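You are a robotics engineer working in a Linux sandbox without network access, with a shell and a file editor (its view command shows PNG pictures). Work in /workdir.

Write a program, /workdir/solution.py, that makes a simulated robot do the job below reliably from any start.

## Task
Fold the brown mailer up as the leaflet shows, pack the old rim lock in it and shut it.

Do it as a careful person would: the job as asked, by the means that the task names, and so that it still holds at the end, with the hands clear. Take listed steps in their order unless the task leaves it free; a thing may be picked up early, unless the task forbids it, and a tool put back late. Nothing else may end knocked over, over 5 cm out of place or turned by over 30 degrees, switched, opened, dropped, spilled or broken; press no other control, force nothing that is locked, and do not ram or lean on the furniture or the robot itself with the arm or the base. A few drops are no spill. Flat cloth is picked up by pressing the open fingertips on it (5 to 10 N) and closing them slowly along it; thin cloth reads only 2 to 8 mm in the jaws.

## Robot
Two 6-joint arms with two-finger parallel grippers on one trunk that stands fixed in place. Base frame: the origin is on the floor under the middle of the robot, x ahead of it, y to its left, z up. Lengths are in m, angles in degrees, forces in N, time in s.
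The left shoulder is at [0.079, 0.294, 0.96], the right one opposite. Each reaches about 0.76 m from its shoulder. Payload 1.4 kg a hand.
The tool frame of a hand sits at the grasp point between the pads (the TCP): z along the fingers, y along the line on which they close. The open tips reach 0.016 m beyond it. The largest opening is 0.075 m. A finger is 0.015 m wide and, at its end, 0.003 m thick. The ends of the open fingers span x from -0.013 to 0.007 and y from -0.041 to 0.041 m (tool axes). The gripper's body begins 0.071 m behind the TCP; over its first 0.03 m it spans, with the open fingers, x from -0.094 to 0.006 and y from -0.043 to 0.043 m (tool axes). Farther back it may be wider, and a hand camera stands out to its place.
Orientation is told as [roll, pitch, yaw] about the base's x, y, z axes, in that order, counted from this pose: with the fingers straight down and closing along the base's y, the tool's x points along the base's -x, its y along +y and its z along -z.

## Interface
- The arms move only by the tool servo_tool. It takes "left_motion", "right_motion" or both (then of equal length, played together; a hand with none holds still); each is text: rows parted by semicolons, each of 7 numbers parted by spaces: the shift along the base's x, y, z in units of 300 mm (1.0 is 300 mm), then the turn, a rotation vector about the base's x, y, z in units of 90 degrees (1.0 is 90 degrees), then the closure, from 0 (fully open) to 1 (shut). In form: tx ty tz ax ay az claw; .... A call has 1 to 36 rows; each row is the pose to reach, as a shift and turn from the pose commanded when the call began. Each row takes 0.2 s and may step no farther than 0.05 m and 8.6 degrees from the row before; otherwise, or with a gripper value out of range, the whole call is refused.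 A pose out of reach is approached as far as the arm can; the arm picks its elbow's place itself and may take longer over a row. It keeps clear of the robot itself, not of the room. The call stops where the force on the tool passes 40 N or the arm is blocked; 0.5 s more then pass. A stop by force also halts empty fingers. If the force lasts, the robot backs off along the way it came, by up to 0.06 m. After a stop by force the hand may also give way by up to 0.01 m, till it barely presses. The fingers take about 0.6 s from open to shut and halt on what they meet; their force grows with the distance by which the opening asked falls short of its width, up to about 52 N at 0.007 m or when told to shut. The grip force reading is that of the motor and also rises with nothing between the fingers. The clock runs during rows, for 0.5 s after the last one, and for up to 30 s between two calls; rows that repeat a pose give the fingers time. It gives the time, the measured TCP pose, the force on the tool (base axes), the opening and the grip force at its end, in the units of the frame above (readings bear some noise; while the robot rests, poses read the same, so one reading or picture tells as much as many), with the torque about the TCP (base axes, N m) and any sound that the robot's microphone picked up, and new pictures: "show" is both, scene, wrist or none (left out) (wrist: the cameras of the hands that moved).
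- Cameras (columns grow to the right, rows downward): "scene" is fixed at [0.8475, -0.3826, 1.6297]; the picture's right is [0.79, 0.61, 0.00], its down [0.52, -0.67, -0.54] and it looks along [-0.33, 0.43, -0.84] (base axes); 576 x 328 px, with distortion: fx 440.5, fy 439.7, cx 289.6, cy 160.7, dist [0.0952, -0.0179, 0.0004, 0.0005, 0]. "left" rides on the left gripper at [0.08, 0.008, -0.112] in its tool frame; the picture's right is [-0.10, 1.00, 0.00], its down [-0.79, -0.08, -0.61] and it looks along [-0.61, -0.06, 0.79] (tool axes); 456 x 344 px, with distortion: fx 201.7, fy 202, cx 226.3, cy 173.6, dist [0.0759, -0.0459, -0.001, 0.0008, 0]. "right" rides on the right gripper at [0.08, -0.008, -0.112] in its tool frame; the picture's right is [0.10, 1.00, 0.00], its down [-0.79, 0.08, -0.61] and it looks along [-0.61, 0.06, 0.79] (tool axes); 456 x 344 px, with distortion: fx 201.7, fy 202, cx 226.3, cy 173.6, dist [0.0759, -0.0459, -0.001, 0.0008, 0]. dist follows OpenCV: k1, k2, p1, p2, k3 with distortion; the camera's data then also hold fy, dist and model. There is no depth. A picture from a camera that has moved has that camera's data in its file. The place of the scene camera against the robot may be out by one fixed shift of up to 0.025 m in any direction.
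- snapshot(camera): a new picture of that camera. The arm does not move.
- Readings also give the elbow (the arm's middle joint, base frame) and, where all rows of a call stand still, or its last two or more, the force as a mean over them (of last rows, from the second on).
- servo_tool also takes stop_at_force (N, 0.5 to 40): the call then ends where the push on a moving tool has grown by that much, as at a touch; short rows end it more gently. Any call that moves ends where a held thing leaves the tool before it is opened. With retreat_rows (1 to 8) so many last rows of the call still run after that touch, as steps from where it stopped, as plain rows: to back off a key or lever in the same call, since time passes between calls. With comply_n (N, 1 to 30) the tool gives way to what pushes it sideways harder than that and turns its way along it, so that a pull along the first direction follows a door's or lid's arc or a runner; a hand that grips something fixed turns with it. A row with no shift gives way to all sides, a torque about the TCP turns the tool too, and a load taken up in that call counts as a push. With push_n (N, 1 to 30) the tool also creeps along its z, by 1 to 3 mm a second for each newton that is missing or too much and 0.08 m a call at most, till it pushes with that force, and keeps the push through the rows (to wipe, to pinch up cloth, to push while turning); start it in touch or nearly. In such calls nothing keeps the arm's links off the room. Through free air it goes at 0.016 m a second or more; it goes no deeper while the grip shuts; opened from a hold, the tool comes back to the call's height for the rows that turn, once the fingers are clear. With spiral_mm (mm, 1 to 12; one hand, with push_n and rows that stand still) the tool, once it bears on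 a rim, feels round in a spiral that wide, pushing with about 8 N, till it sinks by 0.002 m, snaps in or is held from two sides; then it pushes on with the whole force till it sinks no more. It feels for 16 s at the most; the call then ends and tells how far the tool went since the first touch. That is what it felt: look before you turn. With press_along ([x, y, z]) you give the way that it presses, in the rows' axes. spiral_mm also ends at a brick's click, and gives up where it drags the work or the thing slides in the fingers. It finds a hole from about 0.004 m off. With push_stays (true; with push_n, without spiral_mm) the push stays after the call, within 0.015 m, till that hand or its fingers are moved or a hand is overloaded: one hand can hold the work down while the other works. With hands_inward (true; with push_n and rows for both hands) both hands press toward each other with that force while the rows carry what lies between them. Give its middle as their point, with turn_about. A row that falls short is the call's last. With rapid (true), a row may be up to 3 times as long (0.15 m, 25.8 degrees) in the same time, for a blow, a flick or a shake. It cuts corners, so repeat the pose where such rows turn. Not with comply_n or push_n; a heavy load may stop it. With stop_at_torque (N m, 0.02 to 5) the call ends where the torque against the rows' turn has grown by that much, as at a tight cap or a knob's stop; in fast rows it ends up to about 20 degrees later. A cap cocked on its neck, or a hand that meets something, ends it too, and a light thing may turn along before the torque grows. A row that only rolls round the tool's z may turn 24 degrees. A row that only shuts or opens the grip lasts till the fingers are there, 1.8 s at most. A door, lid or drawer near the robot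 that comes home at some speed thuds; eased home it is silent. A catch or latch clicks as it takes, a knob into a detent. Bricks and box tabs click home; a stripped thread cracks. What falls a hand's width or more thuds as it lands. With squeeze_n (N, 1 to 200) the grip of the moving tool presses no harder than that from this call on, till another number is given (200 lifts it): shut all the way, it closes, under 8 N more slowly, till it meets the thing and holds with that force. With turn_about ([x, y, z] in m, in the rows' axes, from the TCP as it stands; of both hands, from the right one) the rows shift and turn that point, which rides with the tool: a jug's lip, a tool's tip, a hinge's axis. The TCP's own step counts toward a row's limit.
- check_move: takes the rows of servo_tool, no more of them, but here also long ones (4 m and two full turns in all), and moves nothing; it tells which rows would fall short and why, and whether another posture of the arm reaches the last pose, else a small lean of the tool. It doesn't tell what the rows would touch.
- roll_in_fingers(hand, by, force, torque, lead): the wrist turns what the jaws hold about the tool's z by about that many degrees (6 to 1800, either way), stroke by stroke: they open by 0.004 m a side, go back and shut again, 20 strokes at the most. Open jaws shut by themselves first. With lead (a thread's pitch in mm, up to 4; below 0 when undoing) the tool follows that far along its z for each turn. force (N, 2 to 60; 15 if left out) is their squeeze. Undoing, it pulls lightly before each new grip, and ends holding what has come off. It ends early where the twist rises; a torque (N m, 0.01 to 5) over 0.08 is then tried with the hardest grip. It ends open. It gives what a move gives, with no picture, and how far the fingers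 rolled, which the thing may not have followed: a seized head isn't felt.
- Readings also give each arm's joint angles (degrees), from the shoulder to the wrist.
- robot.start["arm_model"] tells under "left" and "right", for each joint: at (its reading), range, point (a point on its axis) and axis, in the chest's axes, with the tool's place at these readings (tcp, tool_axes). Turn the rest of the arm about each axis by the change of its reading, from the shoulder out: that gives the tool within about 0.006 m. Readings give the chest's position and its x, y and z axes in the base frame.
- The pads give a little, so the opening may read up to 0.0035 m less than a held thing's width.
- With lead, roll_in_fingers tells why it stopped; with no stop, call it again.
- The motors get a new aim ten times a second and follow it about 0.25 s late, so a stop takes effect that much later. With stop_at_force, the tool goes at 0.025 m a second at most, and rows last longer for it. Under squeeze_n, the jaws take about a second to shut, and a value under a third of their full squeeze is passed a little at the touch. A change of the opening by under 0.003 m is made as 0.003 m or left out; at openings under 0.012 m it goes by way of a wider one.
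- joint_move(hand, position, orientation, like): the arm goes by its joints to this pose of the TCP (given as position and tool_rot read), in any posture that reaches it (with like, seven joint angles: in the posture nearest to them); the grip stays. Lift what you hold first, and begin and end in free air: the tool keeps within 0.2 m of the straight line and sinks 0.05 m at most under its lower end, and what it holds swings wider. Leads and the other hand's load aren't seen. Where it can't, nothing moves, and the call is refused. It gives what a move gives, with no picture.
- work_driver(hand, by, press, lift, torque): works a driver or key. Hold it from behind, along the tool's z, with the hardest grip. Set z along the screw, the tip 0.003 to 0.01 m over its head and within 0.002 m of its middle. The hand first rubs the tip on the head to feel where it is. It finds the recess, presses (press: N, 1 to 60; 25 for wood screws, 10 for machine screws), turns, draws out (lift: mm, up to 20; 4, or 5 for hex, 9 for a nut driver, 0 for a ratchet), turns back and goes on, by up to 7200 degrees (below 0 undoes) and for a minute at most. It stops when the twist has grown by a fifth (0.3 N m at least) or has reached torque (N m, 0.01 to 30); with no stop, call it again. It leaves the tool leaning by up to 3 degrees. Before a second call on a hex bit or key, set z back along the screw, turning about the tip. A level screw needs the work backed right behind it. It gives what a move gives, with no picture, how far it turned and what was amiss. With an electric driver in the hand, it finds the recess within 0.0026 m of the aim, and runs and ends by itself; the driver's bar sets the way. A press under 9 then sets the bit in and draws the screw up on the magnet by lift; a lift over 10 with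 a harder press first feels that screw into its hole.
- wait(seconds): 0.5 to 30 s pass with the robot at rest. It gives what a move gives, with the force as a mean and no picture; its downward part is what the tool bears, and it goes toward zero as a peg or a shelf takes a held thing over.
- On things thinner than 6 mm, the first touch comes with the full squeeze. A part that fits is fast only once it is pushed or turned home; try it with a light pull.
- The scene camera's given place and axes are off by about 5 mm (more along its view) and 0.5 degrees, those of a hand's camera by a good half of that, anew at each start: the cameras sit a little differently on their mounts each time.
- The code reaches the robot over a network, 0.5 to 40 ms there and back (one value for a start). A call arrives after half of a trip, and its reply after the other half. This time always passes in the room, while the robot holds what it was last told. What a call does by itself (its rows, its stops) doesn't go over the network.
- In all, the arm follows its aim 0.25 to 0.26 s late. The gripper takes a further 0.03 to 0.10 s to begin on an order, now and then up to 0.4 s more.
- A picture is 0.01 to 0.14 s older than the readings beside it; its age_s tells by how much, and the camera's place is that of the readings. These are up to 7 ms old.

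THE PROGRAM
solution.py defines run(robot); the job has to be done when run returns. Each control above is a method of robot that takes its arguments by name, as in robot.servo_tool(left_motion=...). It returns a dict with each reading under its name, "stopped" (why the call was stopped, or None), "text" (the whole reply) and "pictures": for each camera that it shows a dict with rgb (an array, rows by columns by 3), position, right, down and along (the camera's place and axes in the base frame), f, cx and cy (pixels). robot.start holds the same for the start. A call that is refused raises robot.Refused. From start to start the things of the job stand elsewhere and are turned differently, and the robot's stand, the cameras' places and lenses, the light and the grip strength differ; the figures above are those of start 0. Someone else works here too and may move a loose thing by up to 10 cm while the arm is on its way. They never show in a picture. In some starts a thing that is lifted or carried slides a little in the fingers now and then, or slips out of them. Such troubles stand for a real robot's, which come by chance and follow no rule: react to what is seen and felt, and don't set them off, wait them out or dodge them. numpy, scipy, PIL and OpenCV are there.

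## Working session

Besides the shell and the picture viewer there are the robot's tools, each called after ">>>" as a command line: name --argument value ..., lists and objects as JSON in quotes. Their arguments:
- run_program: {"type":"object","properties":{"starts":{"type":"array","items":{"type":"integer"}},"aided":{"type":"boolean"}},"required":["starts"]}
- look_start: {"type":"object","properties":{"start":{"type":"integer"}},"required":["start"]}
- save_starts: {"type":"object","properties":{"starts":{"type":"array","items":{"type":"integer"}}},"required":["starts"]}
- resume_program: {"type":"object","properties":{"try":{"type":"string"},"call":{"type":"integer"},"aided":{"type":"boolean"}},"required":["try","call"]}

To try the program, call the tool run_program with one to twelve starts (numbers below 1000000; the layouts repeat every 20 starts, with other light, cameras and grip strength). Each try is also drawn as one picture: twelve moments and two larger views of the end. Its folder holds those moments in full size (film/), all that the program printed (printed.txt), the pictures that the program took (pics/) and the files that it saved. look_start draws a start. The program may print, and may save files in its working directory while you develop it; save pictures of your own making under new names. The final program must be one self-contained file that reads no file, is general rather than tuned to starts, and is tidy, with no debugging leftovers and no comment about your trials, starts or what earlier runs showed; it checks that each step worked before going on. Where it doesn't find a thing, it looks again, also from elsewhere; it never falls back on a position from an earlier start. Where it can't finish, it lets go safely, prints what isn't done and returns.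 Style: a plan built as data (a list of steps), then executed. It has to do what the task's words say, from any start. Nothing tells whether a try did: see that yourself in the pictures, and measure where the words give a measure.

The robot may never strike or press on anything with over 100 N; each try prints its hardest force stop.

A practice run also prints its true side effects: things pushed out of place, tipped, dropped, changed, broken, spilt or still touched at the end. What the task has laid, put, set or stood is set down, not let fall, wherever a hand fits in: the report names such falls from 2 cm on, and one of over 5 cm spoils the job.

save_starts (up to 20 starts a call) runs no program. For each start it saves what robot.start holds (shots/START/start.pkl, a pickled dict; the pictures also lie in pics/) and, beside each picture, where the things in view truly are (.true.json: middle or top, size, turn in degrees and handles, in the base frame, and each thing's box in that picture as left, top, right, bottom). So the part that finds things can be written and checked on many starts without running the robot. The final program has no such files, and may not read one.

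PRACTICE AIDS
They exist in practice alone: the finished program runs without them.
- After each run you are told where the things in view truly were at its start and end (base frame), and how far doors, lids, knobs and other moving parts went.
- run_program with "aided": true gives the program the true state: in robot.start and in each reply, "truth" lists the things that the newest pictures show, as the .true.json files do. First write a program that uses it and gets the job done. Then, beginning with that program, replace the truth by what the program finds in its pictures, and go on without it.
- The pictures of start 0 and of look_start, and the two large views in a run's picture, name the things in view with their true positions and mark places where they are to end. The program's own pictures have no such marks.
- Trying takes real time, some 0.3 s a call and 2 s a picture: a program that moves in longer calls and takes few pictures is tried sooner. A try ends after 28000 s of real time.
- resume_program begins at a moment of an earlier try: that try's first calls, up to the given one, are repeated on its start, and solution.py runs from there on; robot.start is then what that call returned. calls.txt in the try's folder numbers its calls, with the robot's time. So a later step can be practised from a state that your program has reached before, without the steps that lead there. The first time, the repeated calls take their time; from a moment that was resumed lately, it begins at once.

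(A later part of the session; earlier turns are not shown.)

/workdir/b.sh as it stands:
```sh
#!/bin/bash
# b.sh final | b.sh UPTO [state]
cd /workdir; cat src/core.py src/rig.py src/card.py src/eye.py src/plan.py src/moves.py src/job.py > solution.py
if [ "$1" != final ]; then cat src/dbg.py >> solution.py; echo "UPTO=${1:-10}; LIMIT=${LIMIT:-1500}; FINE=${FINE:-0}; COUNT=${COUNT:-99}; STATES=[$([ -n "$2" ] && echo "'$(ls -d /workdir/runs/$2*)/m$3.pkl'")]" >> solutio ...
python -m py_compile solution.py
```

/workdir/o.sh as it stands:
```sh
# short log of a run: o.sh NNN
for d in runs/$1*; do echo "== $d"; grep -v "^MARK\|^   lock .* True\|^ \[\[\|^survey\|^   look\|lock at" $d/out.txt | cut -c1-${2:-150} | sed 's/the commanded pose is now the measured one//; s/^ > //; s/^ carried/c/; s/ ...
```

```bash
cd /workdir && cat src/core.py src/rig.py src/dbg.py
```

```text
import collections
import contextlib
import functools
import itertools
import math
import re

import cv2
import numpy as np
from scipy.spatial import cKDTree
from scipy.spatial.transform import Rotation

SIDE = {'left': 1, 'right': -1}
OTHER = {'left': 'right', 'right': 'left'}
TABLE = 0.740
OPEN = 75.0
DOWN = np.diag([-1.0, 1.0, -1.0])


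def cs(degrees):
    return np.cos(np.radians(degrees)), np.sin(np.radians(degrees))


def spin(axis, degrees):
    """Rotation matrices about the x (0), y (1) or z (2) axis."""
    c, s = cs(np.asarray(degrees, float))
    m = np.zeros(c.shape + (3, 3))
    i, j = (axis + 1) % 3, (axis + 2) % 3
    m[..., axis, axis] = 1
    m[..., i, i] = m[..., j, j] = c
    m[..., j, i], m[..., i, j] = s, -s
    return m


def turn(vector):
    return Rotation.from_rotvec(np.radians(vector)).as_matrix()


def turn_of(matrix):
    return Rotation.from_matrix(matrix).as_rotvec(degrees=True)


def apply(matrix, vector):
    return (matrix @ np.asarray(vector, float)[..., None])[..., 0]


def unit(vector):
    vector = np.asarray(vector, float)
    return vector / max(np.linalg.norm(vector), 1e-9)


def wrap(degrees):
    return (degrees + 180) % 360 - 180


def hand(camera, lean=0.0, toward=0.0):
    """Tool axes: the camera faces azimuth `camera`, then the fingers lean to point `toward`."""
    c, s = cs(toward)
    return turn(np.array([s, -c, 0]) * lean) @ spin(2, camera - 180) @ DOWN


def blade(toward, lean, flip, sway=0.0):
    """Tool axes with the flat of the fingers facing azimuth `toward` and leaning to point that way.

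    The camera is to the left (flip 1) or right (-1); `sway` leans the hand toward its camera's side."""
    c, s = cs(toward)
    return turn(np.array([s, -c, 0]) * lean) @ hand(toward + 90 * flip, sway, toward - 90 * flip)


# ---------------------------------------------------------------- the arms

UPPER, FORE, WRIST, BEND = 0.2639, 0.2523, 0.074, 13.77
WRIST_AT = np.array([-0.0442, 0, -0.1662])
TIP = np.array([0.0005, 0, 0.0155])
LIMITS = np.array([[-148, 95], [-88, 118], [2, 142], [-88, 88], [2, 178], [-118, 118]], float)
STIFFNESS = np.array([80, 80, 80, 10, 10, 10.0])
LEAD = 0.1
STICTION = np.array([0.25, 0.7, 0.43, 0.4, 0.4, 0.35])
BALLS = np.array([[0, 0, 0, .012], [-.022, 0, -.065, .04], [-.065, 0, -.08, .035], [-.05, 0, -.112, .04],
                  [-.044, 0, -.174, .035], [.085, 0, -.123, .02], [0, .04, -.075, .01], [0, -.04, -.075, .01]])
HULL = np.array([[0, 0, .005, .008], [-.012, 0, -.025, .02], [-.022, 0, -.065, .03], [-.078, .022, -.073, .022],
                 [-.078, -.022, -.073, .022], [-.044, 0, -.118, .03], [-.045, 0, -.16, .038], [.086, 0, -.121, .019],
                 [.042, 0, -.122, .012], [-.011, .04, -.078, .012], [-.011, -.04, -.078, .012]])
JAWS = np.array([(x, y * side, z, r) for side in (1, -1)
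                 for x, y, z, r in ((0, .04, .008, .01), (-.012, .046, -.028, .016), (-.025, .05, -.062, .018), (-.068, .05, -.065, .018))])
RADII = np.append(HULL[:, 3], [0.035, 0.037, 0.051, 0.042, 0.04, 0.045, 0.075, 0.055, 0.05])


def forward(arm, q):
    """TCP, tool axes, and a point on and the direction of each joint's axis."""
    s = SIDE[arm]
    q = np.moveaxis(np.asarray(q, float), -1, 0)
    swing = spin(2, -s * q[0])
    base = np.broadcast_to([0.06, 0.3 * s, 0.96], swing.shape[:-1])
    shoulder = base + 0.02 * swing[..., 0]
    elbow = shoulder + UPPER * (swing @ spin(1, q[1]))[..., 2]
    knuckle = elbow + FORE * (swing @ spin(1, q[1] + q[2] - BEND))[..., 2]
    pitched = swing @ spin(1, q[1] + q[2] + q[3])
    wrist = knuckle + WRIST * pitched[..., 2]
    axes = pitched @ spin(0, -s * (q[4] - 90)) @ spin(2, -s * q[5])
    across = swing[..., 1]
    return (wrist - axes @ WRIST_AT, axes, np.stack([base, shoulder, elbow, knuckle, wrist, wrist], -2),
            np.stack([-s * swing[..., 2], across, across, across, -s * pitched[..., 0], -s * axes[..., 2]], -2))


def inverse(arm, tcp, axes):
    """Joint angles, and by how much the arm is short of being stretched out."""
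    s = SIDE[arm]
    w = tcp + axes @ WRIST_AT - [0.06, 0.3 * s, 0.96]
    swing = np.degrees(np.arctan2(w[..., 1], w[..., 0]))
    m = spin(2, -swing) @ axes
    pitch = np.degrees(np.arctan2(m[..., 0, 2], m[..., 2, 2])) % 360
    m = spin(1, -pitch) @ m
    yaw = np.degrees(np.arctan2(-m[..., 1, 2], m[..., 2, 2]))
    m = spin(0, -yaw) @ m
    roll = np.degrees(np.arctan2(m[..., 1, 0], m[..., 0, 0]))
    c, n = cs(pitch)
    r, z = np.hypot(w[..., 0], w[..., 1]) - 0.02 - WRIST * n, w[..., 2] - WRIST * c
    far = np.hypot(r, z)
    e = np.arccos(np.clip((far ** 2 - UPPER ** 2 - FORE ** 2) / (2 * UPPER * FORE), -1, 1))
    q1 = np.degrees(np.arctan2(r, z) - np.arctan2(FORE * np.sin(e), UPPER + FORE * np.cos(e)))
    q2 = np.degrees(e) + BEND
    return np.stack([-s * swing, q1, q2, pitch - q1 - q2, 90 - s * yaw, -s * roll], -1), UPPER + FORE - far


def deflection(arm, q, point, force):
    """How far the soft joints must be commanded past q to push with `force` at `point`."""
    _, _, origins, axes = forward(arm, q)
    return np.degrees(apply(np.cross(axes, point[..., None, :] - origins), force) / STIFFNESS)


def give(arm, way):
    """How many mm the fingertips give for each newton, as a matrix."""
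    _, _, origins, axes = forward(arm, way.joints(arm))
    levers = np.cross(axes, way.point - origins)
    return 1000 * levers.T @ (levers / STIFFNESS[:, None])


def balls(shape, tcp, axes):
    return tcp[..., None, :] + shape[:, :3] @ np.swapaxes(axes, -1, -2)


def margin(arm, tcp, axes, point=None, force=None):
    """Room in mm before a pose meets the arm's reach or strength, a joint's end or the robot's body."""
    q, slack = inverse(arm, tcp, axes)
    if force is not None and np.any(force):
        q, real = q + deflection(arm, q, point, force), forward(arm, q)[0]
        tcp, axes = forward(arm, q)[:2]
        slack = np.minimum(slack, (LEAD + 0.028 - np.linalg.norm(tcp - real, axis=-1)) / 2)
    at = balls(BALLS, tcp, axes)
    dx, dz = at[..., 0] - 0.153, np.maximum(at[..., 2] - 0.855, 0.805 - at[..., 2])
    plate = np.hypot(np.maximum(dx, 0), np.maximum(dz, 0)) + np.minimum(np.maximum(dx, dz), 0) - BALLS[:, 3] - 0.018
    shoulder = np.linalg.norm(at - [0.06, 0.3 * SIDE[arm], 0.96], axis=-1) - BALLS[:, 3] - 0.08
    ends = np.minimum(q - LIMITS[:, 0], LIMITS[:, 1] - q).min(-1)
    return np.minimum.reduce([2000 * (slack - 0.003), 1000 * np.minimum(plate, shoulder).min(-1), 3 * (ends - 2)])


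def apart(one, two):
    """Room in mm between two hands, each given as (tcp, axes)."""
    a, b = balls(HULL, *one), balls(HULL, *two)
    gaps = np.linalg.norm(a[..., :, None, :] - b[..., None, :, :], axis=-1) - HULL[:, 3, None] - HULL[:, 3]
    return 1000 * gaps.min((-1, -2))


class Way:
    """A waypoint in mm: where the fingertips are, the tool's axes, the push, and the opening.

    `finger` is -1 or 1 to place one fingertip at the point, 0 to place the middle between them.
    The hand may push up to `insist` newtons harder to get there, and then `stay` so many seconds."""

    def __init__(self, at, axes, push=(0, 0, 0), gap=0.0, finger=0.0, insist=0.0, stay=0.0):
        self.at, self.axes, self.push = np.array(at, float), axes, np.array(push, float)
        self.gap, self.finger, self.insist, self.stay = gap, finger, insist, stay

    def but(self, **changes):
        return Way(**{**self.__dict__, **changes})

    def by(self, *shift):
        return self.but(at=self.at + shift)

    def slack(self):
        return self.but(push=(0, 0, 0), insist=0, stay=0)

    def on(self, pose):
        """From the frame of a thing at pose (x, y, yaw) to the frame of the table."""
        m = spin(2, pose[2])
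        return self.but(at=m @ self.at + [1000 * pose[0], 1000 * pose[1], 0], axes=m @ self.axes, push=m @ self.push)

    def mirror(self, x=1, y=1):
        m = np.diag([x, y, 1.0])
        return self.but(at=m @ self.at, axes=m @ self.axes @ np.diag([1.0, x * y, 1]), push=m @ self.push,
                        finger=self.finger * x * y)

    def about(self, centre, vector):
        m = turn(vector)
        return self.but(at=m @ (self.at - centre) + centre, axes=m @ self.axes)

    def toward(self, other, t):
        def mix(name):
            return getattr(self, name) * (1 - t) + getattr(other, name) * t
        axes = turn(turn_of(other.axes @ self.axes.T) * t) @ self.axes
        return Way(mix('at'), axes, mix('push'), mix('gap'), mix('finger'))

    def holding(self, tcp, axes):
        """The same waypoint with the tool at this pose."""
        point = tcp + axes @ (TIP + [0, self.finger * self.gap / 2000, 0])
        return self.but(at=(point - [0, 0, TABLE]) * 1000, axes=axes)

    def joints(self, arm):
        return inverse(arm, self.tcp, self.axes)[0]

    @property
    def point(self):
        return self.at / 1000 + [0, 0, TABLE]

    @property
    def tcp(self):
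        return self.point - self.axes @ (TIP + [0, self.finger * self.gap / 2000, 0])


class Block:
    """A box on the table that the hands and the mailer keep away from. Its front may rise at a slope."""

    def __init__(self, pose, length, width, height, slope=90):
        self.pose, self.half, self.slope = np.array(pose, float), np.array([length / 2, width / 2, height]), cs(slope)

    def distance(self, points):
        local = (points - [*self.pose[:2], TABLE]) @ spin(2, self.pose[2])
        beyond, (c, s) = np.abs(local) - self.half, self.slope
        beyond[..., 1] = np.maximum(beyond[..., 1], local[..., 2] * c - (local[..., 1] + self.half[1]) * s)
        return np.linalg.norm(np.maximum(beyond, 0), axis=-1) + np.minimum(beyond.max(-1), 0)


def placed(points, poses):
    """Points (n, 3) in metres, seen from each of the poses (x, y, yaw)."""
    poses = np.atleast_2d(poses)
    return np.asarray(points) @ np.swapaxes(spin(2, poses[:, 2]), -1, -2) + (poses * [1, 1, 0])[:, None]


def room(arm, ways, poses, blocks=()):
    """The least margin along the ways, for each pose (x, y, yaw) of the frame they are given in."""
    poses = np.atleast_2d(poses)
    tcp, axes = stack(ways, poses)
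    least = margin(arm, tcp, axes, placed([way.point for way in ways], poses),
                   placed([way.push for way in ways], poses * [0, 0, 1])).min(-1)
    some = least > -20
    at = limbs(arm, tcp[some], axes[some])[..., :14, :]
    for block in blocks:
        least[some] = np.minimum(least[some], 1000 * (block.distance(at) - RADII[:14]).min((-1, -2)))
    return least


def stack(ways, poses=None):
    """The tool's poses at these waypoints, if need be for each pose of the frame they are given in."""
    tcp, axes = np.array([way.tcp for way in ways]), np.array([way.axes for way in ways])
    return (tcp, axes) if poses is None else (placed(tcp, poses), spin(2, poses[:, 2])[:, None] @ axes)


def limbs(arm, tcp, axes):
    """The centres of balls that cover the hand, the wrist's motor, the forearm and the upper arm."""
    _, _, origins, directions = forward(arm, inverse(arm, tcp, axes)[0])
    shoulder, elbow, knuckle, wrist = (origins[..., k, :] for k in range(1, 5))
    motor, fore = SIDE[arm] * directions[..., 4, :], (elbow - knuckle) / FORE
    ridge = np.cross(directions[..., 2, :], fore)
    centres = [wrist + 0.07 * motor + 0.1 * (wrist - knuckle), wrist + 0.067 * motor - 0.28 * (wrist - knuckle), knuckle]
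    centres += [knuckle + along * fore + up * ridge for along, up in ((.051, .013), (.109, .028), (.165, .036), (.222, .038))]
    centres += [elbow + t * (shoulder - elbow) for t in (0.2, 0.55)]
    return np.concatenate([balls(HULL, tcp, axes), np.stack(centres, -2)], -2)


def arms_apart(left, right):
    """Room in mm between the whole arms, each given as (tcp, axes) in the base frame."""
    gaps = np.linalg.norm(limbs('left', *left)[..., None, :] - limbs('right', *right)[..., None, :, :], axis=-1)
    return 1000 * (gaps - RADII[:, None] - RADII).min((-1, -2)) - 10


SHORT = r'(left|right) hand out of reach.*?\(row (\d+):.*?short by ([\d.]+) m'


class Trouble(Exception):
    """Something did not go as planned."""


class Arms:
    """Moves the hands along waypoints, making up for the joints' offsets, friction and softness."""

    def __init__(self, robot):
        self.robot, self.last, self.clicks, self.adrift, self.shortfall = robot, robot.start, 0, set(), 0.0
        self.offset = {arm: np.zeros(6) for arm in SIDE}
        self.heading = {arm: np.zeros(6) for arm in SIDE}
        self.command = {arm: self.reading(arm) for arm in SIDE}
        self.aim = {arm: self.where(arm, Way((0, 0, 0), DOWN, gap=OPEN)) for arm in SIDE}

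    def reading(self, arm):
        axes = Rotation.from_euler('xyz', self.last[arm + '_tool_rot'], degrees=True).as_matrix() @ DOWN
        return np.array(self.last[arm + '_position'], float), axes

    def pose(self, arm):
        return forward(arm, inverse(arm, *self.reading(arm))[0] + self.offset[arm])[:2]

    def where(self, arm, like=None):
        like = like or self.aim[arm]
        return like.slack().holding(*self.pose(arm))

    def width(self, arm):
        return 1000 * self.last[arm + '_width']

    def go(self, paths, step=30.0, swing=7.0, dwell=0, lead=LEAD, laden=False, **options):
        """Both hands run through their waypoints together, at most `step` mm and `swing` degrees a row."""
        paths = {arm: [self.aim[arm]] + ([ways] if isinstance(ways, Way) else list(ways))
                 for arm, ways in paths.items()}
        rows = {arm: [] for arm in paths}
        for legs in zip(*map(itertools.pairwise, paths.values())):
            count = max(math.ceil(max(1000 * np.linalg.norm(b.tcp - a.tcp) / step,
                                      np.linalg.norm(turn_of(b.axes @ a.axes.T)) / swing, 0.2)
                                  + np.linalg.norm(b.push - a.push) / 4 - 0.1) for a, b in legs)
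            for arm, (a, b) in zip(paths, legs):
                rows[arm] += [a.toward(b, (i + 1) / count) for i in range(count)]
        orders = self.split({arm: self.orders(arm, ways + ways[-1:] * dwell, lead) for arm, ways in rows.items()})
        self.aim.update({arm: ways[-1] for arm, ways in rows.items()})
        self.shortfall = 0.0
        while any(orders.values()):
            done = self.send({arm: some[:36] for arm, some in orders.items()}, laden, options)
            orders = self.split({arm: some[done:] for arm, some in orders.items()})

    def track(self, paths, within=3.0, **options):
        """Like `go`, but the first hand insists and stays where its waypoints say. Tells its last miss in mm."""
        arm, first, extra, miss = next(iter(paths)), 0, np.zeros(3), np.zeros(3)
        for k, way in enumerate(paths[arm]):
            if way.insist or k + 1 == len(paths[arm]):
                some = {each: ways[first:k + 1] for each, ways in paths.items()}
                extra, first = extra * 0.6 * (first == k and way.insist > 0), k + 1
                some[arm][-1] = way.but(push=way.push + extra)
                self.go(some, **options)
                for _ in range(4 if way.insist else 0):
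                    miss = way.at - self.where(arm).at
                    if np.linalg.norm(miss) > within:
                        extra = extra + 0.7 * np.linalg.solve(give(arm, way) + np.eye(3), miss)
                        extra *= min(1, way.insist / np.linalg.norm(extra))
                        lead = min(options.get('lead', LEAD), LEAD + 0.005 - np.linalg.norm(miss) / 1000)
                        self.go({arm: way.but(push=way.push + extra)}, **{**options, 'lead': max(lead, 0.06)})
                if way.stay:
                    self.go({arm: self.aim[arm]}, dwell=round(5 * way.stay))
                    miss = way.at - self.where(arm).at
        return np.linalg.norm(miss)

    def grip(self, arm, gap, force=200):
        """Moves only the fingers, till they come to rest. Tells their opening."""
        self.aim[arm] = self.aim[arm].but(gap=gap)
        for _ in range(4):
            before = self.width(arm)
            self.send({arm: [(*self.command[arm], 1 - gap / OPEN)]}, False, {'squeeze_n': force})
            if abs(self.width(arm) - before) < 0.7 or abs(self.width(arm) - gap) < 3.5:
                break
        return self.width(arm)

    def relax(self, arm):
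        """Takes the place where the hand is as its aim."""
        self.aim[arm] = self.where(arm)
        if arm in self.adrift:
            self.command[arm] = self.reading(arm)
            self.settle(arm)

    def settle(self, arm):
        """Tells the arm its pose outright, if a call was cut short or the hand is not where it should be."""
        if arm in self.adrift or math.dist(self.where(arm).at, self.aim[arm].at) > 15:
            tcp, axes = self.command[arm]
            rot = Rotation.from_matrix(axes @ DOWN).as_euler('xyz', degrees=True)
            like = np.insert(inverse(arm, tcp, axes)[0], 2, 0)
            with contextlib.suppress(self.robot.Refused):
                self.last = self.robot.joint_move(hand=arm, position=list(tcp), orientation=list(rot), like=list(like))
                self.adrift.discard(arm)

    def orders(self, arm, ways, lead):
        """The poses to command, at most `lead` beyond the hand: it counts as blocked if it trails them by much more."""
        before, orders = self.aim[arm].joints(arm), []
        for way in ways:
            q = way.joints(arm)
            self.heading[arm] = np.clip(self.heading[arm] + (q - before) / 0.2, -1, 1)
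            before = q
            bend = deflection(arm, q, way.point, way.push)
            bend *= lead / max(math.dist(forward(arm, q + bend)[0], way.tcp), lead)
            q = q - self.offset[arm] + STICTION * self.heading[arm] + bend
            orders.append((*forward(arm, q)[:2], float(np.clip(1 - way.gap / OPEN, 0, 1))))
        return orders

    def split(self, orders):
        """Divides the rows that step farther than a row may."""
        done = {arm: [(*self.command[arm], None)] for arm in orders}
        for row in zip(*orders.values()):
            legs = [(done[arm][-1], order) for arm, order in zip(orders, row)]
            count = 1 + int(max(max(np.linalg.norm(b[0] - a[0]) / 0.049, np.linalg.norm(turn_of(b[1] @ a[1].T)) / 8.4)
                                for a, b in legs))
            for arm, (a, b) in zip(orders, legs):
                done[arm] += [(a[0] + (b[0] - a[0]) * t, turn(turn_of(b[1] @ a[1].T) * t) @ a[1], b[2])
                              for t in np.arange(1, count + 1) / count]
        return {arm: some[1:] for arm, some in done.items()}

    def send(self, orders, laden, options):
        """Plays the rows, and tells how many of them are done with."""
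        motions = {}
        for arm, some in orders.items():
            tcp, axes = self.command[arm]
            rows = [(*(p - tcp) / 0.3, *turn_of(m @ axes.T) / 90, claw) for p, m, claw in some]
            motions[arm + '_motion'] = ';'.join(' '.join('%.6f' % x for x in row) for row in rows)
        self.last = self.robot.servo_tool(**motions, **options)
        stop, text = self.last['stopped'], self.last['text']
        self.clicks += 'heard: click' in text
        short = {arm: (int(row), float(by)) for arm, row, by in re.findall(SHORT, text)}
        done = min([row for row, _ in short.values()] + [36])
        for arm, some in orders.items():
            tcp, axes, _ = some[:done][-1]
            if arm in short:
                tcp = tcp + short[arm][1] * unit(self.reading(arm)[0] - tcp)
            self.command[arm] = tcp, axes
        self.command.update({arm: self.reading(arm) for arm in SIDE if stop})
        self.adrift |= set(SIDE if stop else short)
        self.shortfall += sum(by for _, by in short.values())
        if self.shortfall > 0.025:
            raise Trouble('a pose was out of reach')
        if stop and (laden or 'left the tool' not in stop):
            raise Trouble(stop)
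        return max(int(re.search(r'row (\d+)', stop)[1]) - 1, 1) if stop else done


import pickle, os, time, traceback
TN={'front':'front wall','back':'back wall','lid':'lid','tuck':'tuck flap'}
for sd in SIDE: TN.update({sd+' '+a:sd+' '+b for a,b in (('front ear','front ear'),('back ear','back ear'),('outer','outer wall'),('top','wall top'),('inner','inner wall'),('wing','lid wing'))})
AB={k:({'base':'tilt'}.get(k,k[:2]) if ' ' not in k else ''.join(w[0] for w in k.split())) for k in list(TN)+['base']}
class Spy:
    def __init__(s,robot,n=0): s.r=robot; s.n=n; s.start=robot.start; s.Refused=robot.Refused; s.T={}; s.t=0; s.note(robot.start)
    def note(s,r):
        s.now={t['name'].replace('brown mailer ',''):t for t in r.get('truth',[])}; s.T.update(s.now); s.t=r.get('time',s.t)
    def __getattr__(s,name):
        def f(**k):
            s.n+=1; r=getattr(s.r,name)(**k); s.note(r); return r
        return f
def fv(x): return '('+' '.join('%.0f'%y for y in np.round(x)+0)+')'
def out(*a,f='out.txt'): print(*a,file=open(f,'a'))
def patch(J):
    R=J.robot; A=J.arms; J.log=[]
    def tp():
        m=R.T.get('brown mailer'); return np.array([*m['centre'][:2],m['yaw']]) if m else J.mailer.pose
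    def ta():
        a={k:R.now[n]['now'] for k,n in TN.items() if n in R.now and 'now' in R.now[n]}
        if 'brown mailer' in R.now: a['base']=R.now['brown mailer'].get('tilt',0)
        return a
    def both_out(*a): out(*a); out(*a,f='trace.txt')
    J.out=both_out; prev={}
    send=A.send
    def send2(o,l,k):
        try: return send(o,l,k)
        finally:
            p=tp(); M=spin(2,-p[2]); c=np.array([*p[:2]*1000,0]); a=ta(); ch={k:v for k,v in a.items() if abs(v-prev.get(k,0))>=2}; prev.update(ch)
            s='  %d t%.0f box%s'%(R.n,R.t,fv(p*[1000,1000,1]))
            for h in o:
                w=A.where(h); s+=' |%s%s e%s w%.0f'%(h[0],fv(M@(w.at-c)),fv(M@(w.at-A.aim[h].at)),A.width(h))
            lk=R.now.get('old rim lock')
            if lk and math.dist(lk['centre'],prev.get('lk',(0,0,0)))>.004: prev['lk']=lk['centre']; both_out('    %d lock at'%R.n,fv(np.array(lk['centre'])*1000),lk['yaw'])
            s+=' '+' '.join('%s=%.0f'%(AB[k],v) for k,v in ch.items()); out(s,f='trace.txt')
            for line in A.last['text'].split('\n'):
                if 'heard' in line or 'stopped' in line: both_out('    %d'%R.n,line[:90])
                elif 'out of reach' in line: both_out('    %d'%R.n,line.replace('hand out of reach, approached as far as the arm can','')[:90],*[fv(A.last[h+'_joint angles']) for h in SIDE])
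    A.send=send2
    go=A.go
    def go2(paths,**k):
        paths={h:[w] if isinstance(w,Way) else list(w) for h,w in paths.items()}
        if not FINE or k.get('step',30)>20: return go(paths,**k)
        for i in range(max(map(len,paths.values()))): go({h:w[min(i,len(w)-1)] for h,w in paths.items()},**k)
    A.go=go2
    def wrap_(name,after):
        fn=getattr(J,name)
        def g(*a,**k):
            r=fn(*a,**k); after(r,*a,**k); return r
        setattr(J,name,g)
    view=J.eyes.view; seen=[]
    def view2(c):
        v=view(c); v.call=R.n; seen.append(v); return v
    J.eyes.view=view2
    def shot(views,tag):
        ims=[]
        for v in views:
            im=np.clip((v.picture['rgb']/255.)**.8*255,0,255).astype(np.uint8); im[v.hidden>0]=im[v.hidden>0]*[.8,.8,.8]+[0,0,30]
            for t,c in zip((J.mailer,J.lock,J.leaflet),((0,255,0),(0,255,255),(255,0,255))):
                for f in t.shown():
                    p=v.project(f)
                    if np.isfinite(p).all(): cv2.polylines(im,[(16*p.clip(-9999,9999)).astype(np.int32)],True,c,1,cv2.LINE_AA,4)
            ims.append(cv2.copyMakeBorder(im,0,344-im.shape[0],0,0,0))
        os.makedirs('looks',exist_ok=True); cv2.imwrite('looks/%04d%s.jpg'%(R.n,tag),np.hstack(ims)[...,::-1])
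    look=J.look
    def look2(*a,**k):
        rec=dict(before=J.mailer.state.copy(),errors=J.eyes.errors.copy(),sureness=J.eyes.sureness.copy(),a=[list(x) for x in a],k=k,last={k:v for k,v in A.last.items() if k not in('pictures','text')},edge=J.edge,leaflet=J.leaflet.state.copy(),lock=J.lock.state.copy()); del seen[:]
        try: return look(*a,**k)
        finally:
            p=tp(); e=J.mailer.pose-p; an=ta(); rec.update(after=J.mailer.state.copy(),calls=[(v.camera,v.call) for v in seen],true=p,angles=an); J.log.append(rec); shot(seen,'')
            bad=' '.join('%s %.0f/%.0f'%(AB[k],J.mailer[k],v) for k,v in an.items() if abs(J.mailer[k]-v)>8)
            err=np.r_[(spin(2,-p[2])@e)[:2]*1000,wrap(e[2])]; line='   look %d err%s cov%.2f %s'%(R.n,fv(err),np.median(cover(seen,'brown',J.mailer) or [1]),bad)
            (both_out if bad or abs(err).max()>4.5 else lambda x:out(x,f='trace.txt'))(line)
    J.look=look2
    def lock_err(r,views,*a):
        t=R.T.get('old rim lock'); shot(views[-3:],'L')
        both_out('   lock %d %s cov%.2f'%(R.n,r,max(cover(views,'iron',J.lock,J.leaflet.shown()+J.mailer.shown()[1:]),default=0)),fv(np.r_[(J.lock.pose[:2]-t['centre'][:2])*1000,(J.lock.pose[2]-t['yaw']+90)%180-90]) if t else '')
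    wrap_('spot_lock',lock_err); wrap_('stroke',lambda r,*a:out('   stroke miss %.0f'%r,f='trace.txt'))
    wrap_('carry',lambda r,o,route,end:both_out(' carried %s %d to%s miss%s'%('+'.join(h+fv(x.ways[-1].at) for h,x in o.items()),len(route),fv(end*[1000,1000,1]),fv(np.r_[(tp()-end)[:2]*1000,wrap(tp()[2]-end[2])]))))
    wrap_('station',lambda r,steps:both_out(' > %s: %s m%.0f opt %d/%s'%(r[0].name,r[1],r[0].rank(J,J.mailer.pose[None])[0,1],r[0].work.index(r[2]),r[3] and r[0].hold.index(r[3]))))
    wrap_('survey',lambda r:both_out('survey t%.0f'%R.t,J.edge.round(3),J.leaflet.pose.round(2),'\n',J.eyes.errors.round(1).tolist()))
    att=J.attempt
    def att2(plan,steps,again):
        pickle.dump(dict(n=R.n,arms={k:getattr(A,k) for k in('offset','heading','command','clicks','adrift')},aim={h:a.__dict__ for h,a in A.aim.items()},eyes={k:getattr(J.eyes,k) for k in('errors','sureness','mounts')},things=[t.state for t in(J.mailer,J.lock,J.leaflet)],edge=J.edge,packed=J.packed,crowded=J.crowded,start=R.start,T=R.T),open('m%d.pkl'%R.n,'wb'))
        both_out('MARK %d t%.0f stage %d'%(R.n,R.t,steps[0].stage)); pickle.dump(J.log,open('log.pkl','wb'))
        J.count=getattr(J,'count',0)+1
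        if R.t>LIMIT or steps[0].stage>UPTO or J.count>COUNT: raise KeyboardInterrupt
        try: att(plan,steps,again)
        except Trouble as e: both_out('TROUBLE %d'%R.n,e); raise
    J.attempt=att2
def run(robot):
    spy=Spy(robot); d=None
    for f in STATES:
        x=pickle.load(open(f,'rb'))
        if np.allclose(x['start']['chest position'],robot.start['chest position'],atol=1) and len(STATES)==1: d=x
    if d: spy.start=dict(robot.start,pictures=d['start']['pictures']); spy.n=d['n']; spy.T={**d['T'],**spy.T}
    J=Job(spy); t0=time.time()
    if d:
        J.arms.__dict__.update(d['arms']); J.arms.aim={h:Way(**a) for h,a in d['aim'].items()}; J.eyes.__dict__.update(d['eyes']); J.edge=d['edge']; J.packed=d['packed']; J.crowded=d.get('crowded'); J.surveyed=True
        for t,st in zip((J.mailer,J.lock,J.leaflet),d['things']): t.state=st
    patch(J)
    try:
        J.work_off(PLAN)
    except Trouble as e: J.out('TROUBLE',e)
    except KeyboardInterrupt: pass
    except Exception: J.out('\n'.join(traceback.format_exc().split('\n')[-8:]))
    pickle.dump(J.log,open('log.pkl','wb'))
    J.out('END t%.0f real%.0f'%(spy.t,time.time()-t0),[s.name for s in PLAN if not s.is_done(J)][:2])
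```

```bash
cd /workdir && FINE=0 LIMIT=2600 ./b.sh 10
```

```text
(no output)
```

>>> run_program --starts '[21,32,24,25]' --aided true

```text
start 21: the program ran to its end; ended at 903 s after 587 calls; force stops 0; side effects: none; picture: runs/081_start21/film.png
truly, at the start (base frame, m): brown mailer middle [0.336, 0.317, 0.741], turned -9.0 degrees; old rim lock middle [0.599, 0.351, 0.75], turned -3.0 degrees; brown mailer inside top [0.336, 0.321, 0.743], turned -9.0 degrees; brown mailer left back ear middle [0.242, 0.405, 0.741], turned to 0.0 degrees (shut 90.0, open 0.0); brown mailer left lid wing middle [0.265, 0.476, 0.741], turned to 0.0 degrees (shut 90.0, open 0.0); brown mailer back wall middle [0.347, 0.39, 0.741], turned to -0.0 degrees (shut 90.0, open 0.0); brown mailer left outer wall middle [0.225, 0.334, 0.741], turned to -0.0 degrees (shut 90.0, open 0.0); brown mailer left wall top middle [0.198, 0.338, 0.741], turned to -0.0 degrees (shut 90.0, open 0.0); brown mailer lid middle [0.358, 0.461, 0.741], turned to -0.0 degrees (shut 90.0, open 0.0); brown mailer left inner wall middle [0.171, 0.342, 0.741], turned to 0.0 degrees (shut 90.0, open 0.0); brown mailer left front ear middle [0.22, 0.262, 0.741], turned to -0.0 degrees (shut 90.0, open 0.0); brown mailer tuck flap middle [0.368, 0.529, 0.741], turned to -0.0 degrees (shut 90.0, open 0.0); brown mailer front wall middle [0.325, 0.245, 0.741], turned to 0.0 degrees (shut 90.0, open 0.0); brown mailer right lid wing middle [0.451, 0.448, 0.741], turned to 0.0 degrees (shut 90.0, open 0.0); brown mailer right back ear middle [0.451, 0.373, 0.741], turned to 0.0 degrees (shut 90.0, open 0.0); mailer leaflet middle [0.368, 0.658, 0.873], turned -4.0 degrees
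truly, at the end (base frame, m): brown mailer right wall top middle [0.289, 0.32, 0.789], turned to 92.7 degrees (shut 90.0, open 0.0); brown mailer right lid wing middle [0.297, 0.318, 0.77], turned to 90.2 degrees (shut 90.0, open 0.0); brown mailer right outer wall middle [0.286, 0.32, 0.766], turned to 89.4 degrees (shut 90.0, open 0.0); brown mailer right inner wall middle [0.293, 0.319, 0.766], turned to 86.4 degrees (shut 90.0, open 0.0); brown mailer lid middle [0.374, 0.31, 0.787], turned to 91.5 degrees (shut 90.0, open 0.0); brown mailer front wall middle [0.379, 0.36, 0.765], turned to 89.2 degrees (shut 90.0, open 0.0); brown mailer back wall middle [0.369, 0.262, 0.766], turned to 91.3 degrees (shut 90.0, open 0.0); brown mailer left wall top middle [0.459, 0.301, 0.789], turned to 92.5 degrees (shut 90.0, open 0.0); brown mailer left lid wing middle [0.451, 0.302, 0.77], turned to 88.6 degrees (shut 90.0, open 0.0); brown mailer left inner wall middle [0.455, 0.302, 0.766], turned to 86.7 degrees (shut 90.0, open 0.0); brown mailer left outer wall middle [0.462, 0.301, 0.766], turned to 89.4 degrees (shut 90.0, open 0.0); mailer leaflet middle [0.368, 0.658, 0.873], turned -4.0 degrees
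truly, parts that move: brown mailer left back ear turns from 90 (shut) to 0 (open) degrees: 0 at the start, -72.2 to 154.7 on the way, 89.4 at the end; brown mailer left lid wing turns from 90 (shut) to 0 (open) degrees: 0 at the start, -1.1 to 155.1 on the way, 88.6 at the end; brown mailer back wall turns from 90 (shut) to 0 (open) degrees: -0 at the start, -0 to 158.7 on the way, 91.3 at the end; brown mailer left outer wall turns from 90 (shut) to 0 (open) degrees: -0 at the start, -0 to 90.1 on the way, 89.4 at the end; brown mailer left wall top turns from 90 (shut) to 0 (open) degrees: -0 at the start, -1.1 to 98.5 on the way, 92.5 at the end; brown mailer lid turns from 90 (shut) to 0 (open) degrees: -0 at the start, -42.6 to 91.5 on the way, 91.5 at the end; brown mailer left inner wall turns from 90 (shut) to 0 (open) degrees: 0 at the start, -1.1 to 112.4 on the way, 86.7 at the end; brown mailer left front ear turns from 90 (shut) to 0 (open) degrees: -0 at the start, -0 to 151 on the way, 89.4 at the end

start 32: the program ran to its end; ended at 1114 s after 708 calls; force stops 0; side effects: none; picture: runs/081_start32/film.png
truly, at the start (base frame, m): brown mailer middle [0.264, 0.129, 0.741], turned -11.0 degrees; old rim lock middle [0.513, -0.032, 0.75], turned -102.0 degrees; brown mailer inside top [0.264, 0.133, 0.743], turned -11.0 degrees; brown mailer lid middle [0.29, 0.272, 0.741], turned to -0.0 degrees (shut 90.0, open 0.0); brown mailer back wall middle [0.277, 0.202, 0.741], turned to -0.0 degrees (shut 90.0, open 0.0); brown mailer right lid wing middle [0.383, 0.256, 0.741], turned to 0.0 degrees (shut 90.0, open 0.0); brown mailer right back ear middle [0.381, 0.181, 0.741], turned to 0.0 degrees (shut 90.0, open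 0.0); brown mailer tuck flap middle [0.303, 0.339, 0.741], turned to -0.0 degrees (shut 90.0, open 0.0); brown mailer right outer wall middle [0.374, 0.109, 0.741], turned to -0.0 degrees (shut 90.0, open 0.0); brown mailer left lid wing middle [0.198, 0.291, 0.741], turned to 0.0 degrees (shut 90.0, open 0.0); mailer leaflet middle [0.506, 0.391, 0.873], turned -33.0 degrees; brown mailer right wall top middle [0.401, 0.104, 0.741], turned to 0.0 degrees (shut 90.0, open 0.0); brown mailer left back ear middle [0.173, 0.22, 0.741], turned to 0.0 degrees (shut 90.0, open 0.0); brown mailer right inner wall middle [0.427, 0.099, 0.741], turned to 0.0 degrees (shut 90.0, open 0.0); brown mailer front wall middle [0.25, 0.057, 0.741], turned to 0.0 degrees (shut 90.0, open 0.0); brown mailer left outer wall middle [0.153, 0.15, 0.741], turned to -0.0 degrees (shut 90.0, open 0.0)
truly, at the end (base frame, m): brown mailer middle [0.488, -0.088, 0.741], turned -97.0 degrees; old rim lock middle [0.675, 0.039, 0.75], turned -46.0 degrees; brown mailer inside top [0.492, -0.088, 0.743], turned -97.0 degrees; brown mailer left inner wall middle [0.499, 0.01, 0.797], turned to 71.2 degrees (shut 90.0, open 0.0); brown mailer left front ear middle [0.456, 0.007, 0.771], turned to 75.4 degrees (shut 90.0, open 0.0); brown mailer left lid wing middle [0.566, -0.002, 0.837], turned to -0.5 degrees (shut 90.0, open 0.0); brown mailer left wall top middle [0.502, 0.03, 0.783], turned to 28.6 degrees (shut 90.0, open 0.0); brown mailer tuck flap middle [0.568, -0.097, 0.903], turned to 1.2 degrees (shut 90.0, open 0.0); brown mailer left outer wall middle [0.5, 0.015, 0.761], turned to 51.7 degrees (shut 90.0, open 0.0); brown mailer lid middle [0.555, -0.096, 0.836], turned to -0.4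 degrees (shut 90.0, open 0.0); brown mailer front wall middle [0.427, -0.08, 0.762], turned to 59.9 degrees (shut 90.0, open 0.0); brown mailer left back ear middle [0.531, -0.006, 0.768], turned to 87.8 degrees (shut 90.0, open 0.0); brown mailer back wall middle [0.541, -0.094, 0.765], turned to 79.2 degrees (shut 90.0, open 0.0); brown mailer right lid wing middle [0.544, -0.189, 0.837], turned to 0.1 degrees (shut 90.0, open 0.0); brown mailer right front ear middle [0.435, -0.169, 0.772], turned to 85.6 degrees (shut 90.0, open 0.0); brown mailer right inner wall middle [0.468, -0.253, 0.743], turned to 0.2 degrees (shut 90.0, open 0.0)
truly, parts that move: brown mailer lid turns from 90 (shut) to 0 (open) degrees: -0 at the start, -9.6 to 3.7 on the way, -0.4 at the end; brown mailer back wall turns from 90 (shut) to 0 (open) degrees: -0 at the start, -0 to 140.1 on the way, 79.2 at the end; brown mailer right lid wing turns from 90 (shut) to 0 (open) degrees: 0 at the start, 0 to 0.2 on the way, 0.1 at the end; brown mailer right back ear turns from 90 (shut) to 0 (open) degrees: 0 at the start, -11.9 to 128.7 on the way, 74.6 at the end; brown mailer tuck flap turns from 90 (shut) to 0 (open) degrees: -0 at the start, -0 to 1.9 on the way, 1.2 at the end; brown mailer right outer wall turns from 90 (shut) to 0 (open) degrees: -0 at the start, -0 to 11 on the way, 0.5 at the end; brown mailer left lid wing turns from 90 (shut) to 0 (open) degrees: 0 at the start, -0.5 to 0.1 on the way, -0.5 at the end; brown mailer right wall top turns from 90 (shut) to 0 (open) degrees: 0 at the start, 0 to 1.6 on the way, 0.9 at the end
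break the back crease: the lock may be in the way

start 24: the program ran to its end; ended at 1236 s after 787 calls; force stops 1, the hardest at 40 N; side effects: none; picture: runs/081_start24/film.png
truly, at the start (base frame, m): brown mailer middle [0.292, 0.089, 0.741], turned -10.0 degrees; old rim lock middle [0.548, -0.125, 0.75], turned 168.0 degrees; brown mailer inside top [0.292, 0.093, 0.743], turned -10.0 degrees; brown mailer right lid wing middle [0.409, 0.217, 0.741], turned to 0.0 degrees (shut 90.0, open 0.0); brown mailer lid middle [0.316, 0.232, 0.741], turned to -0.0 degrees (shut 90.0, open 0.0); brown mailer tuck flap middle [0.328, 0.3, 0.741], turned to -0.0 degrees (shut 90.0, open 0.0); brown mailer back wall middle [0.304, 0.162, 0.741], turned to -0.0 degrees (shut 90.0, open 0.0); brown mailer right back ear middle [0.408, 0.142, 0.741], turned to 0.0 degrees (shut 90.0, open 0.0); brown mailer left lid wing middle [0.224, 0.249, 0.741], turned to 0.0 degrees (shut 90.0, open 0.0); brown mailer right outer wall middle [0.402, 0.07, 0.741], turned to -0.0 degrees (shut 90.0, open 0.0); mailer leaflet middle [0.592, 0.34, 0.873], turned -51.0 degrees; brown mailer right wall top middle [0.429, 0.065, 0.741], turned to 0.0 degrees (shut 90.0, open 0.0); brown mailer left back ear middle [0.199, 0.178, 0.741], turned to 0.0 degrees (shut 90.0, open 0.0); brown mailer right inner wall middle [0.455, 0.061, 0.741], turned to 0.0 degrees (shut 90.0, open 0.0); brown mailer left outer wall middle [0.181, 0.108, 0.741], turned to -0.0 degrees (shut 90.0, open 0.0); brown mailer right front ear middle [0.384, 0.0, 0.741], turned to -0.0 degrees (shut 90.0, open 0.0)
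truly, at the end (base frame, m): brown mailer middle [0.418, 0.074, 0.741], turned -91.0 degrees; old rim lock middle [0.545, -0.212, 0.75], turned 169.0 degrees; brown mailer inside top [0.422, 0.074, 0.743], turned -91.0 degrees; brown mailer left inner wall middle [0.42, 0.171, 0.796], turned to 75.8 degrees (shut 90.0, open 0.0); brown mailer left wall top middle [0.42, 0.192, 0.783], turned to 27.0 degrees (shut 90.0, open 0.0); brown mailer left front ear middle [0.386, 0.161, 0.768], turned to 87.0 degrees (shut 90.0, open 0.0); brown mailer left lid wing middle [0.501, 0.167, 0.833], turned to -0.7 degrees (shut 90.0, open 0.0); brown mailer left outer wall middle [0.42, 0.177, 0.761], turned to 52.7 degrees (shut 90.0, open 0.0); brown mailer front wall middle [0.363, 0.075, 0.765], turned to 77.2 degrees (shut 90.0, open 0.0); brown mailer left back ear middle [0.454, 0.16, 0.769], turned to 84.7 degrees (shut 90.0, open 0.0); brown mailer lid middle [0.499, 0.073, 0.832], turned to -9.1 degrees (shut 90.0, open 0.0); brown mailer tuck flap middle [0.526, 0.072, 0.895], turned to 0.6 degrees (shut 90.0, open 0.0); brown mailer back wall middle [0.473, 0.073, 0.765], turned to 75.5 degrees (shut 90.0, open 0.0); brown mailer right front ear middle [0.382, -0.013, 0.768], turned to 83.5 degrees (shut 90.0, open 0.0); brown mailer right lid wing middle [0.497, -0.021, 0.833], turned to 0.1 degrees (shut 90.0, open 0.0); brown mailer right back ear middle [0.451, -0.016, 0.769], turned to 78.0 degrees (shut 90.0, open 0.0)
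truly, parts that move: brown mailer right lid wing turns from 90 (shut) to 0 (open) degrees: 0 at the start, 0 to 0.1 on the way, 0.1 at the end; brown mailer lid turns from 90 (shut) to 0 (open) degrees: -0 at the start, -21.3 to 3.6 on the way, -9.1 at the end; brown mailer tuck flap turns from 90 (shut) to 0 (open) degrees: -0 at the start, -0 to 1.8 on the way, 0.6 at the end; brown mailer back wall turns from 90 (shut) to 0 (open) degrees: -0 at the start, -0 to 146.8 on the way, 75.5 at the end; brown mailer right back ear turns from 90 (shut) to 0 (open) degrees: 0 at the start, -28.8 to 135.4 on the way, 78 at the end; brown mailer left lid wing turns from 90 (shut) to 0 (open) degrees: 0 at the start, -0.8 to 0.1 on the way, -0.7 at the end; brown mailer right outer wall turns from 90 (shut) to 0 (open) degrees: -0 at the start, -0 to 9.8 on the way, 0.4 at the end; brown mailer right wall top turns from 90 (shut) to 0 (open) degrees: 0 at the start, 0 to 1.9 on the way, 1 at the end
fold the left back ear in: a pose was out of reach
fold the left back ear in: a pose was out of reach
roll the left side wall over: stopped in row 5 (left hand): the force on the tool passed its limit at 40 N (the readings are from after the stop); the commanded pose is now the measured one

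start 25: the program ran to its end; ended at 905 s after 562 calls; force stops 0; side effects: none; picture: runs/081_start25/film.png
truly, at the start (base frame, m): brown mailer middle [0.281, 0.072, 0.741], turned -9.0 degrees; old rim lock middle [0.527, -0.156, 0.75], turned -155.0 degrees; brown mailer inside top [0.281, 0.076, 0.743], turned -9.0 degrees; brown mailer right lid wing middle [0.396, 0.203, 0.741], turned to 0.0 degrees (shut 90.0, open 0.0); brown mailer right back ear middle [0.397, 0.127, 0.741], turned to 0.0 degrees (shut 90.0, open 0.0); brown mailer back wall middle [0.292, 0.145, 0.741], turned to -0.0 degrees (shut 90.0, open 0.0); brown mailer lid middle [0.303, 0.216, 0.741], turned to -0.0 degrees (shut 90.0, open 0.0); brown mailer tuck flap middle [0.313, 0.283, 0.741], turned to -0.0 degrees (shut 90.0, open 0.0); brown mailer right outer wall middle [0.392, 0.055, 0.741], turned to -0.0 degrees (shut 90.0, open 0.0); brown mailer right wall top middle [0.419, 0.051, 0.741], turned to 0.0 degrees (shut 90.0, open 0.0); brown mailer right inner wall middle [0.445, 0.047, 0.741], turned to 0.0 degrees (shut 90.0, open 0.0); brown mailer left lid wing middle [0.21, 0.231, 0.741], turned to 0.0 degrees (shut 90.0, open 0.0); brown mailer left back ear middle [0.187, 0.159, 0.741], turned to 0.0 degrees (shut 90.0, open 0.0); brown mailer right front ear middle [0.375, -0.015, 0.741], turned to -0.0 degrees (shut 90.0, open 0.0); brown mailer front wall middle [0.27, 0.0, 0.741], turned to 0.0 degrees (shut 90.0, open 0.0); brown mailer left outer wall middle [0.17, 0.089, 0.741], turned to -0.0 degrees (shut 90.0, open 0.0)
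truly, at the end (base frame, m): brown mailer left wall top middle [0.398, 0.102, 0.789], turned to 89.1 degrees (shut 90.0, open 0.0); brown mailer left lid wing middle [0.394, 0.095, 0.77], turned to 89.0 degrees (shut 90.0, open 0.0); brown mailer left outer wall middle [0.4, 0.105, 0.766], turned to 89.4 degrees (shut 90.0, open 0.0); brown mailer left inner wall middle [0.396, 0.098, 0.766], turned to 90.1 degrees (shut 90.0, open 0.0); brown mailer front wall middle [0.312, 0.052, 0.765], turned to 89.0 degrees (shut 90.0, open 0.0); brown mailer lid middle [0.356, 0.028, 0.787], turned to 91.3 degrees (shut 90.0, open 0.0); brown mailer right wall top middle [0.313, -0.046, 0.789], turned to 89.2 degrees (shut 90.0, open 0.0); brown mailer right outer wall middle [0.312, -0.049, 0.766], turned to 89.4 degrees (shut 90.0, open 0.0); brown mailer right lid wing middle [0.317, -0.04, 0.77], turned to 88.6 degrees (shut 90.0, open 0.0); brown mailer right inner wall middle [0.315, -0.043, 0.766], turned to 89.9 degrees (shut 90.0, open 0.0); brown mailer back wall middle [0.398, 0.003, 0.766], turned to 91.5 degrees (shut 90.0, open 0.0); mailer leaflet middle [0.611, 0.327, 0.873], turned -45.0 degrees
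truly, parts that move: brown mailer right lid wing turns from 90 (shut) to 0 (open) degrees: 0 at the start, -0.8 to 144.2 on the way, 88.6 at the end; brown mailer right back ear turns from 90 (shut) to 0 (open) degrees: 0 at the start, -69.8 to 143 on the way, 89.4 at the end; brown mailer back wall turns from 90 (shut) to 0 (open) degrees: -0 at the start, -0 to 158 on the way, 91.5 at the end; brown mailer lid turns from 90 (shut) to 0 (open) degrees: -0 at the start, -40.6 to 91.3 on the way, 91.3 at the end; brown mailer tuck flap turns from 90 (shut) to 0 (open) degrees: -0 at the start, -0 to 121.5 on the way, 88.1 at the end; brown mailer right outer wall turns from 90 (shut) to 0 (open) degrees: -0 at the start, -0 to 90.1 on the way, 89.4 at the end; brown mailer right wall top turns from 90 (shut) to 0 (open) degrees: 0 at the start, 0 to 93.9 on the way, 89.2 at the end; brown mailer right inner wall turns from 90 (shut) to 0 (open) degrees: 0 at the start, 0 to 111.7 on the way, 89.9 at the end
```

```bash
cd /workdir && bash o.sh 081
```

```text
== runs/081_start21
c left(0 0 3) 4 to(335 220 -8) miss(3 -8 -2); crease: right m25 0/3; front wall: right m25 0/3; back wall: left m13 6/2; c left(25 -54 15) 13 to(413 239 -84) miss(17 2 2); right front ear: right m25 0/0; right back ear: right m25 3/0; left front ear: left m19 0/16; lock 260 False cov0.71 (-24 5 1); c left(25 -54 15) 2 to(432 253 -81) miss(13 -2 1); left back ear: left m10 3/16; c left(25 -54 15) 2 to(435 235 -77) miss(17 -1 1); right wall: right m25 2/10; 343 click; left wall: left m9 3/16; 377 click; c left(25 -54 15) 19 to(335 310 89) miss(9 -2 1); pack the lock: left m21 4/4; left wing: right m25 0/2; c left(25 -50 31) 9 to(371 282 211) miss(-1 -6 -1); right wing: right m25 0/9; c left(25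 -50 31) 3 to(373 305 179) miss(3 1 1); tuck flap: left m25 4/0; shut the lid: left m25 4/None; END t903 real1418 []; 
== runs/081_start24
c left(0 160 3)+right(120 0 3) 2 to(316 86 -25) miss(-7 -5 6); c left(0 160 3)+right(120 0 3) 2 to(312 73 -37) miss(-2 -10 2); c left(0 0 3) 5 to(313 -62 -35) miss(0 6 3); c left(0 160 3)+right(120 0 3) 4 to(315 -107 -32) miss(0 14 -2); crease: right m25 3/3; front wall: right m25 3/3; back wall: left m21 12/2; back wall: left m22 0/2; 322 right : row 3 (row 3: the arm would meet the robot's body;  short by 0.006 m and 0.0 degree (11 -11 0 122 59 46 13) (43 15 0 134 36 81 -110); 323 right : row 1 (row 1: the arm would meet the robot's body;  short by 0.024 m and 0.0 degree (11 -11 0 122 59 46 13) (43 15 0 134 36 81 -110); TROUBLE 323 a pose was out of reach; 341 right : row 3 (row 3: the arm would meet the robot's body;  short by 0.004 m and 0.0 degree (11 -10 0 122 58 46 13) (42 15 0 134 36 81 -110); 342 right : row 1 (row 1: the arm would meet the robot's body;  short by 0.023 m and 0.0 degree (11 -10 0 122 58 46 13) (42 15 0 134 36 81 -110); TROUBLE 342 a pose was out of reach; 360 right : row 4 (row 4: the arm would meet the robot's body;  short by 0.022 m and 0.0 degree (11 -10 0 122 59 46 13) (42 15 0 134 35 81 -110); 361 right : row 1 (row 1: the arm would meet the robot's body;  short by 0.021 m and 0.0 degree (11 -10 0 122 59 46 13) (42 15 0 134 35 81 -110); c right(-25 -54 15) 13 to(437 8 -88) miss(-42 -20 -5); left back ear: left m25 5/4; c left(25 -54 15) 4 to(440 37 -93) miss(-10 0 0); right back ear: right m25 3/0; left front ear: left m21 6/12; right front ear: right m14 6/9; left wall: left m25 4/13; left wall: left m25 4/13; left wall: left m25 4/13; 641 stopped in row 4 (left hand): the held thing left the tool;  the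 commanded pose is now the ; 644 stopped in row 3 (left hand): the held thing left the tool;  the commanded pose is now the ; left wall: left m25 4/13; left wall: left m25 4/13; 758 stopped in row 5 (left hand): the held thing left the tool;  the commanded pose is now the ; 760 stopped in row 6 (left hand): the held thing left the tool;  the commanded pose is now the ; 777 stopped in row 5 (left hand): the force on the tool passed its limit at 40 N (the readings; TROUBLE 777 stopped in row 5 (left hand): the force on the tool passed its limit at 40 N (the readings are from after the stop);  the commanded pose is; END t1236 real1990 ['left wall', 'roll the right side wall over']; 
== runs/081_start25
c left(0 0 3) 8 to(308 -56 -9) miss(-1 5 4); crease: right m18 23/3; front wall: right m17 23/3; back wall: left m25 0/2; c right(25 -54 15) 12 to(328 7 121) miss(2 -2 1); left back ear: right m25 0/4; left front ear: right m18 3/4; c right(25 -54 15) 16 to(395 73 271) miss(-1 -1 2); right back ear: right m25 3/0; right front ear: right m15 6/9; left wall: left m25 4/13; 317 click; right wall: right m25 4/10; 349 click; pack the lock: right m25 1/0; right wing: right m25 3/1; c left(25 -50 31) 5 to(356 31 242) miss(-9 10 1); left wing: left m25 3/9; left wing: left m25 3/9; tuck flap: right m25 5/0; shut the lid: right m25 7/None; END t905 real1431 []; 
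== runs/081_start32
c left(0 160 3)+right(120 0 3) 1 to(251 130 -24) miss(17 -5 -3); c left(0 160 3)+right(120 0 3) 2 to(257 120 -44) miss(15 -11 -5); c left(0 160 3)+right(120 0 3) 8 to(285 5 -44) miss(14 -16 -1); TROUBLE 118 the lock may be in the way; c left(0 160 3)+right(120 0 3) 8 to(361 -96 -27) miss(7 -5 -2); crease: right m18 23/3; front wall: right m17 23/3; back wall: left m25 18/2; c left(-25 -54 15) 7 to(439 -91 -90) miss(15 3 -2); left back ear: left m25 3/4; right back ear: right m25 3/0; left front ear: left m25 0/4; right front ear: right m25 6/17; left wall: left m25 0/13; left wall: left m25 0/13; left wall: left m25 0/13; left wall: left m25 0/13; left wall: left m25 0/13; END t1114 real1861 ['left wall', 'roll the right side wall over']; 
```

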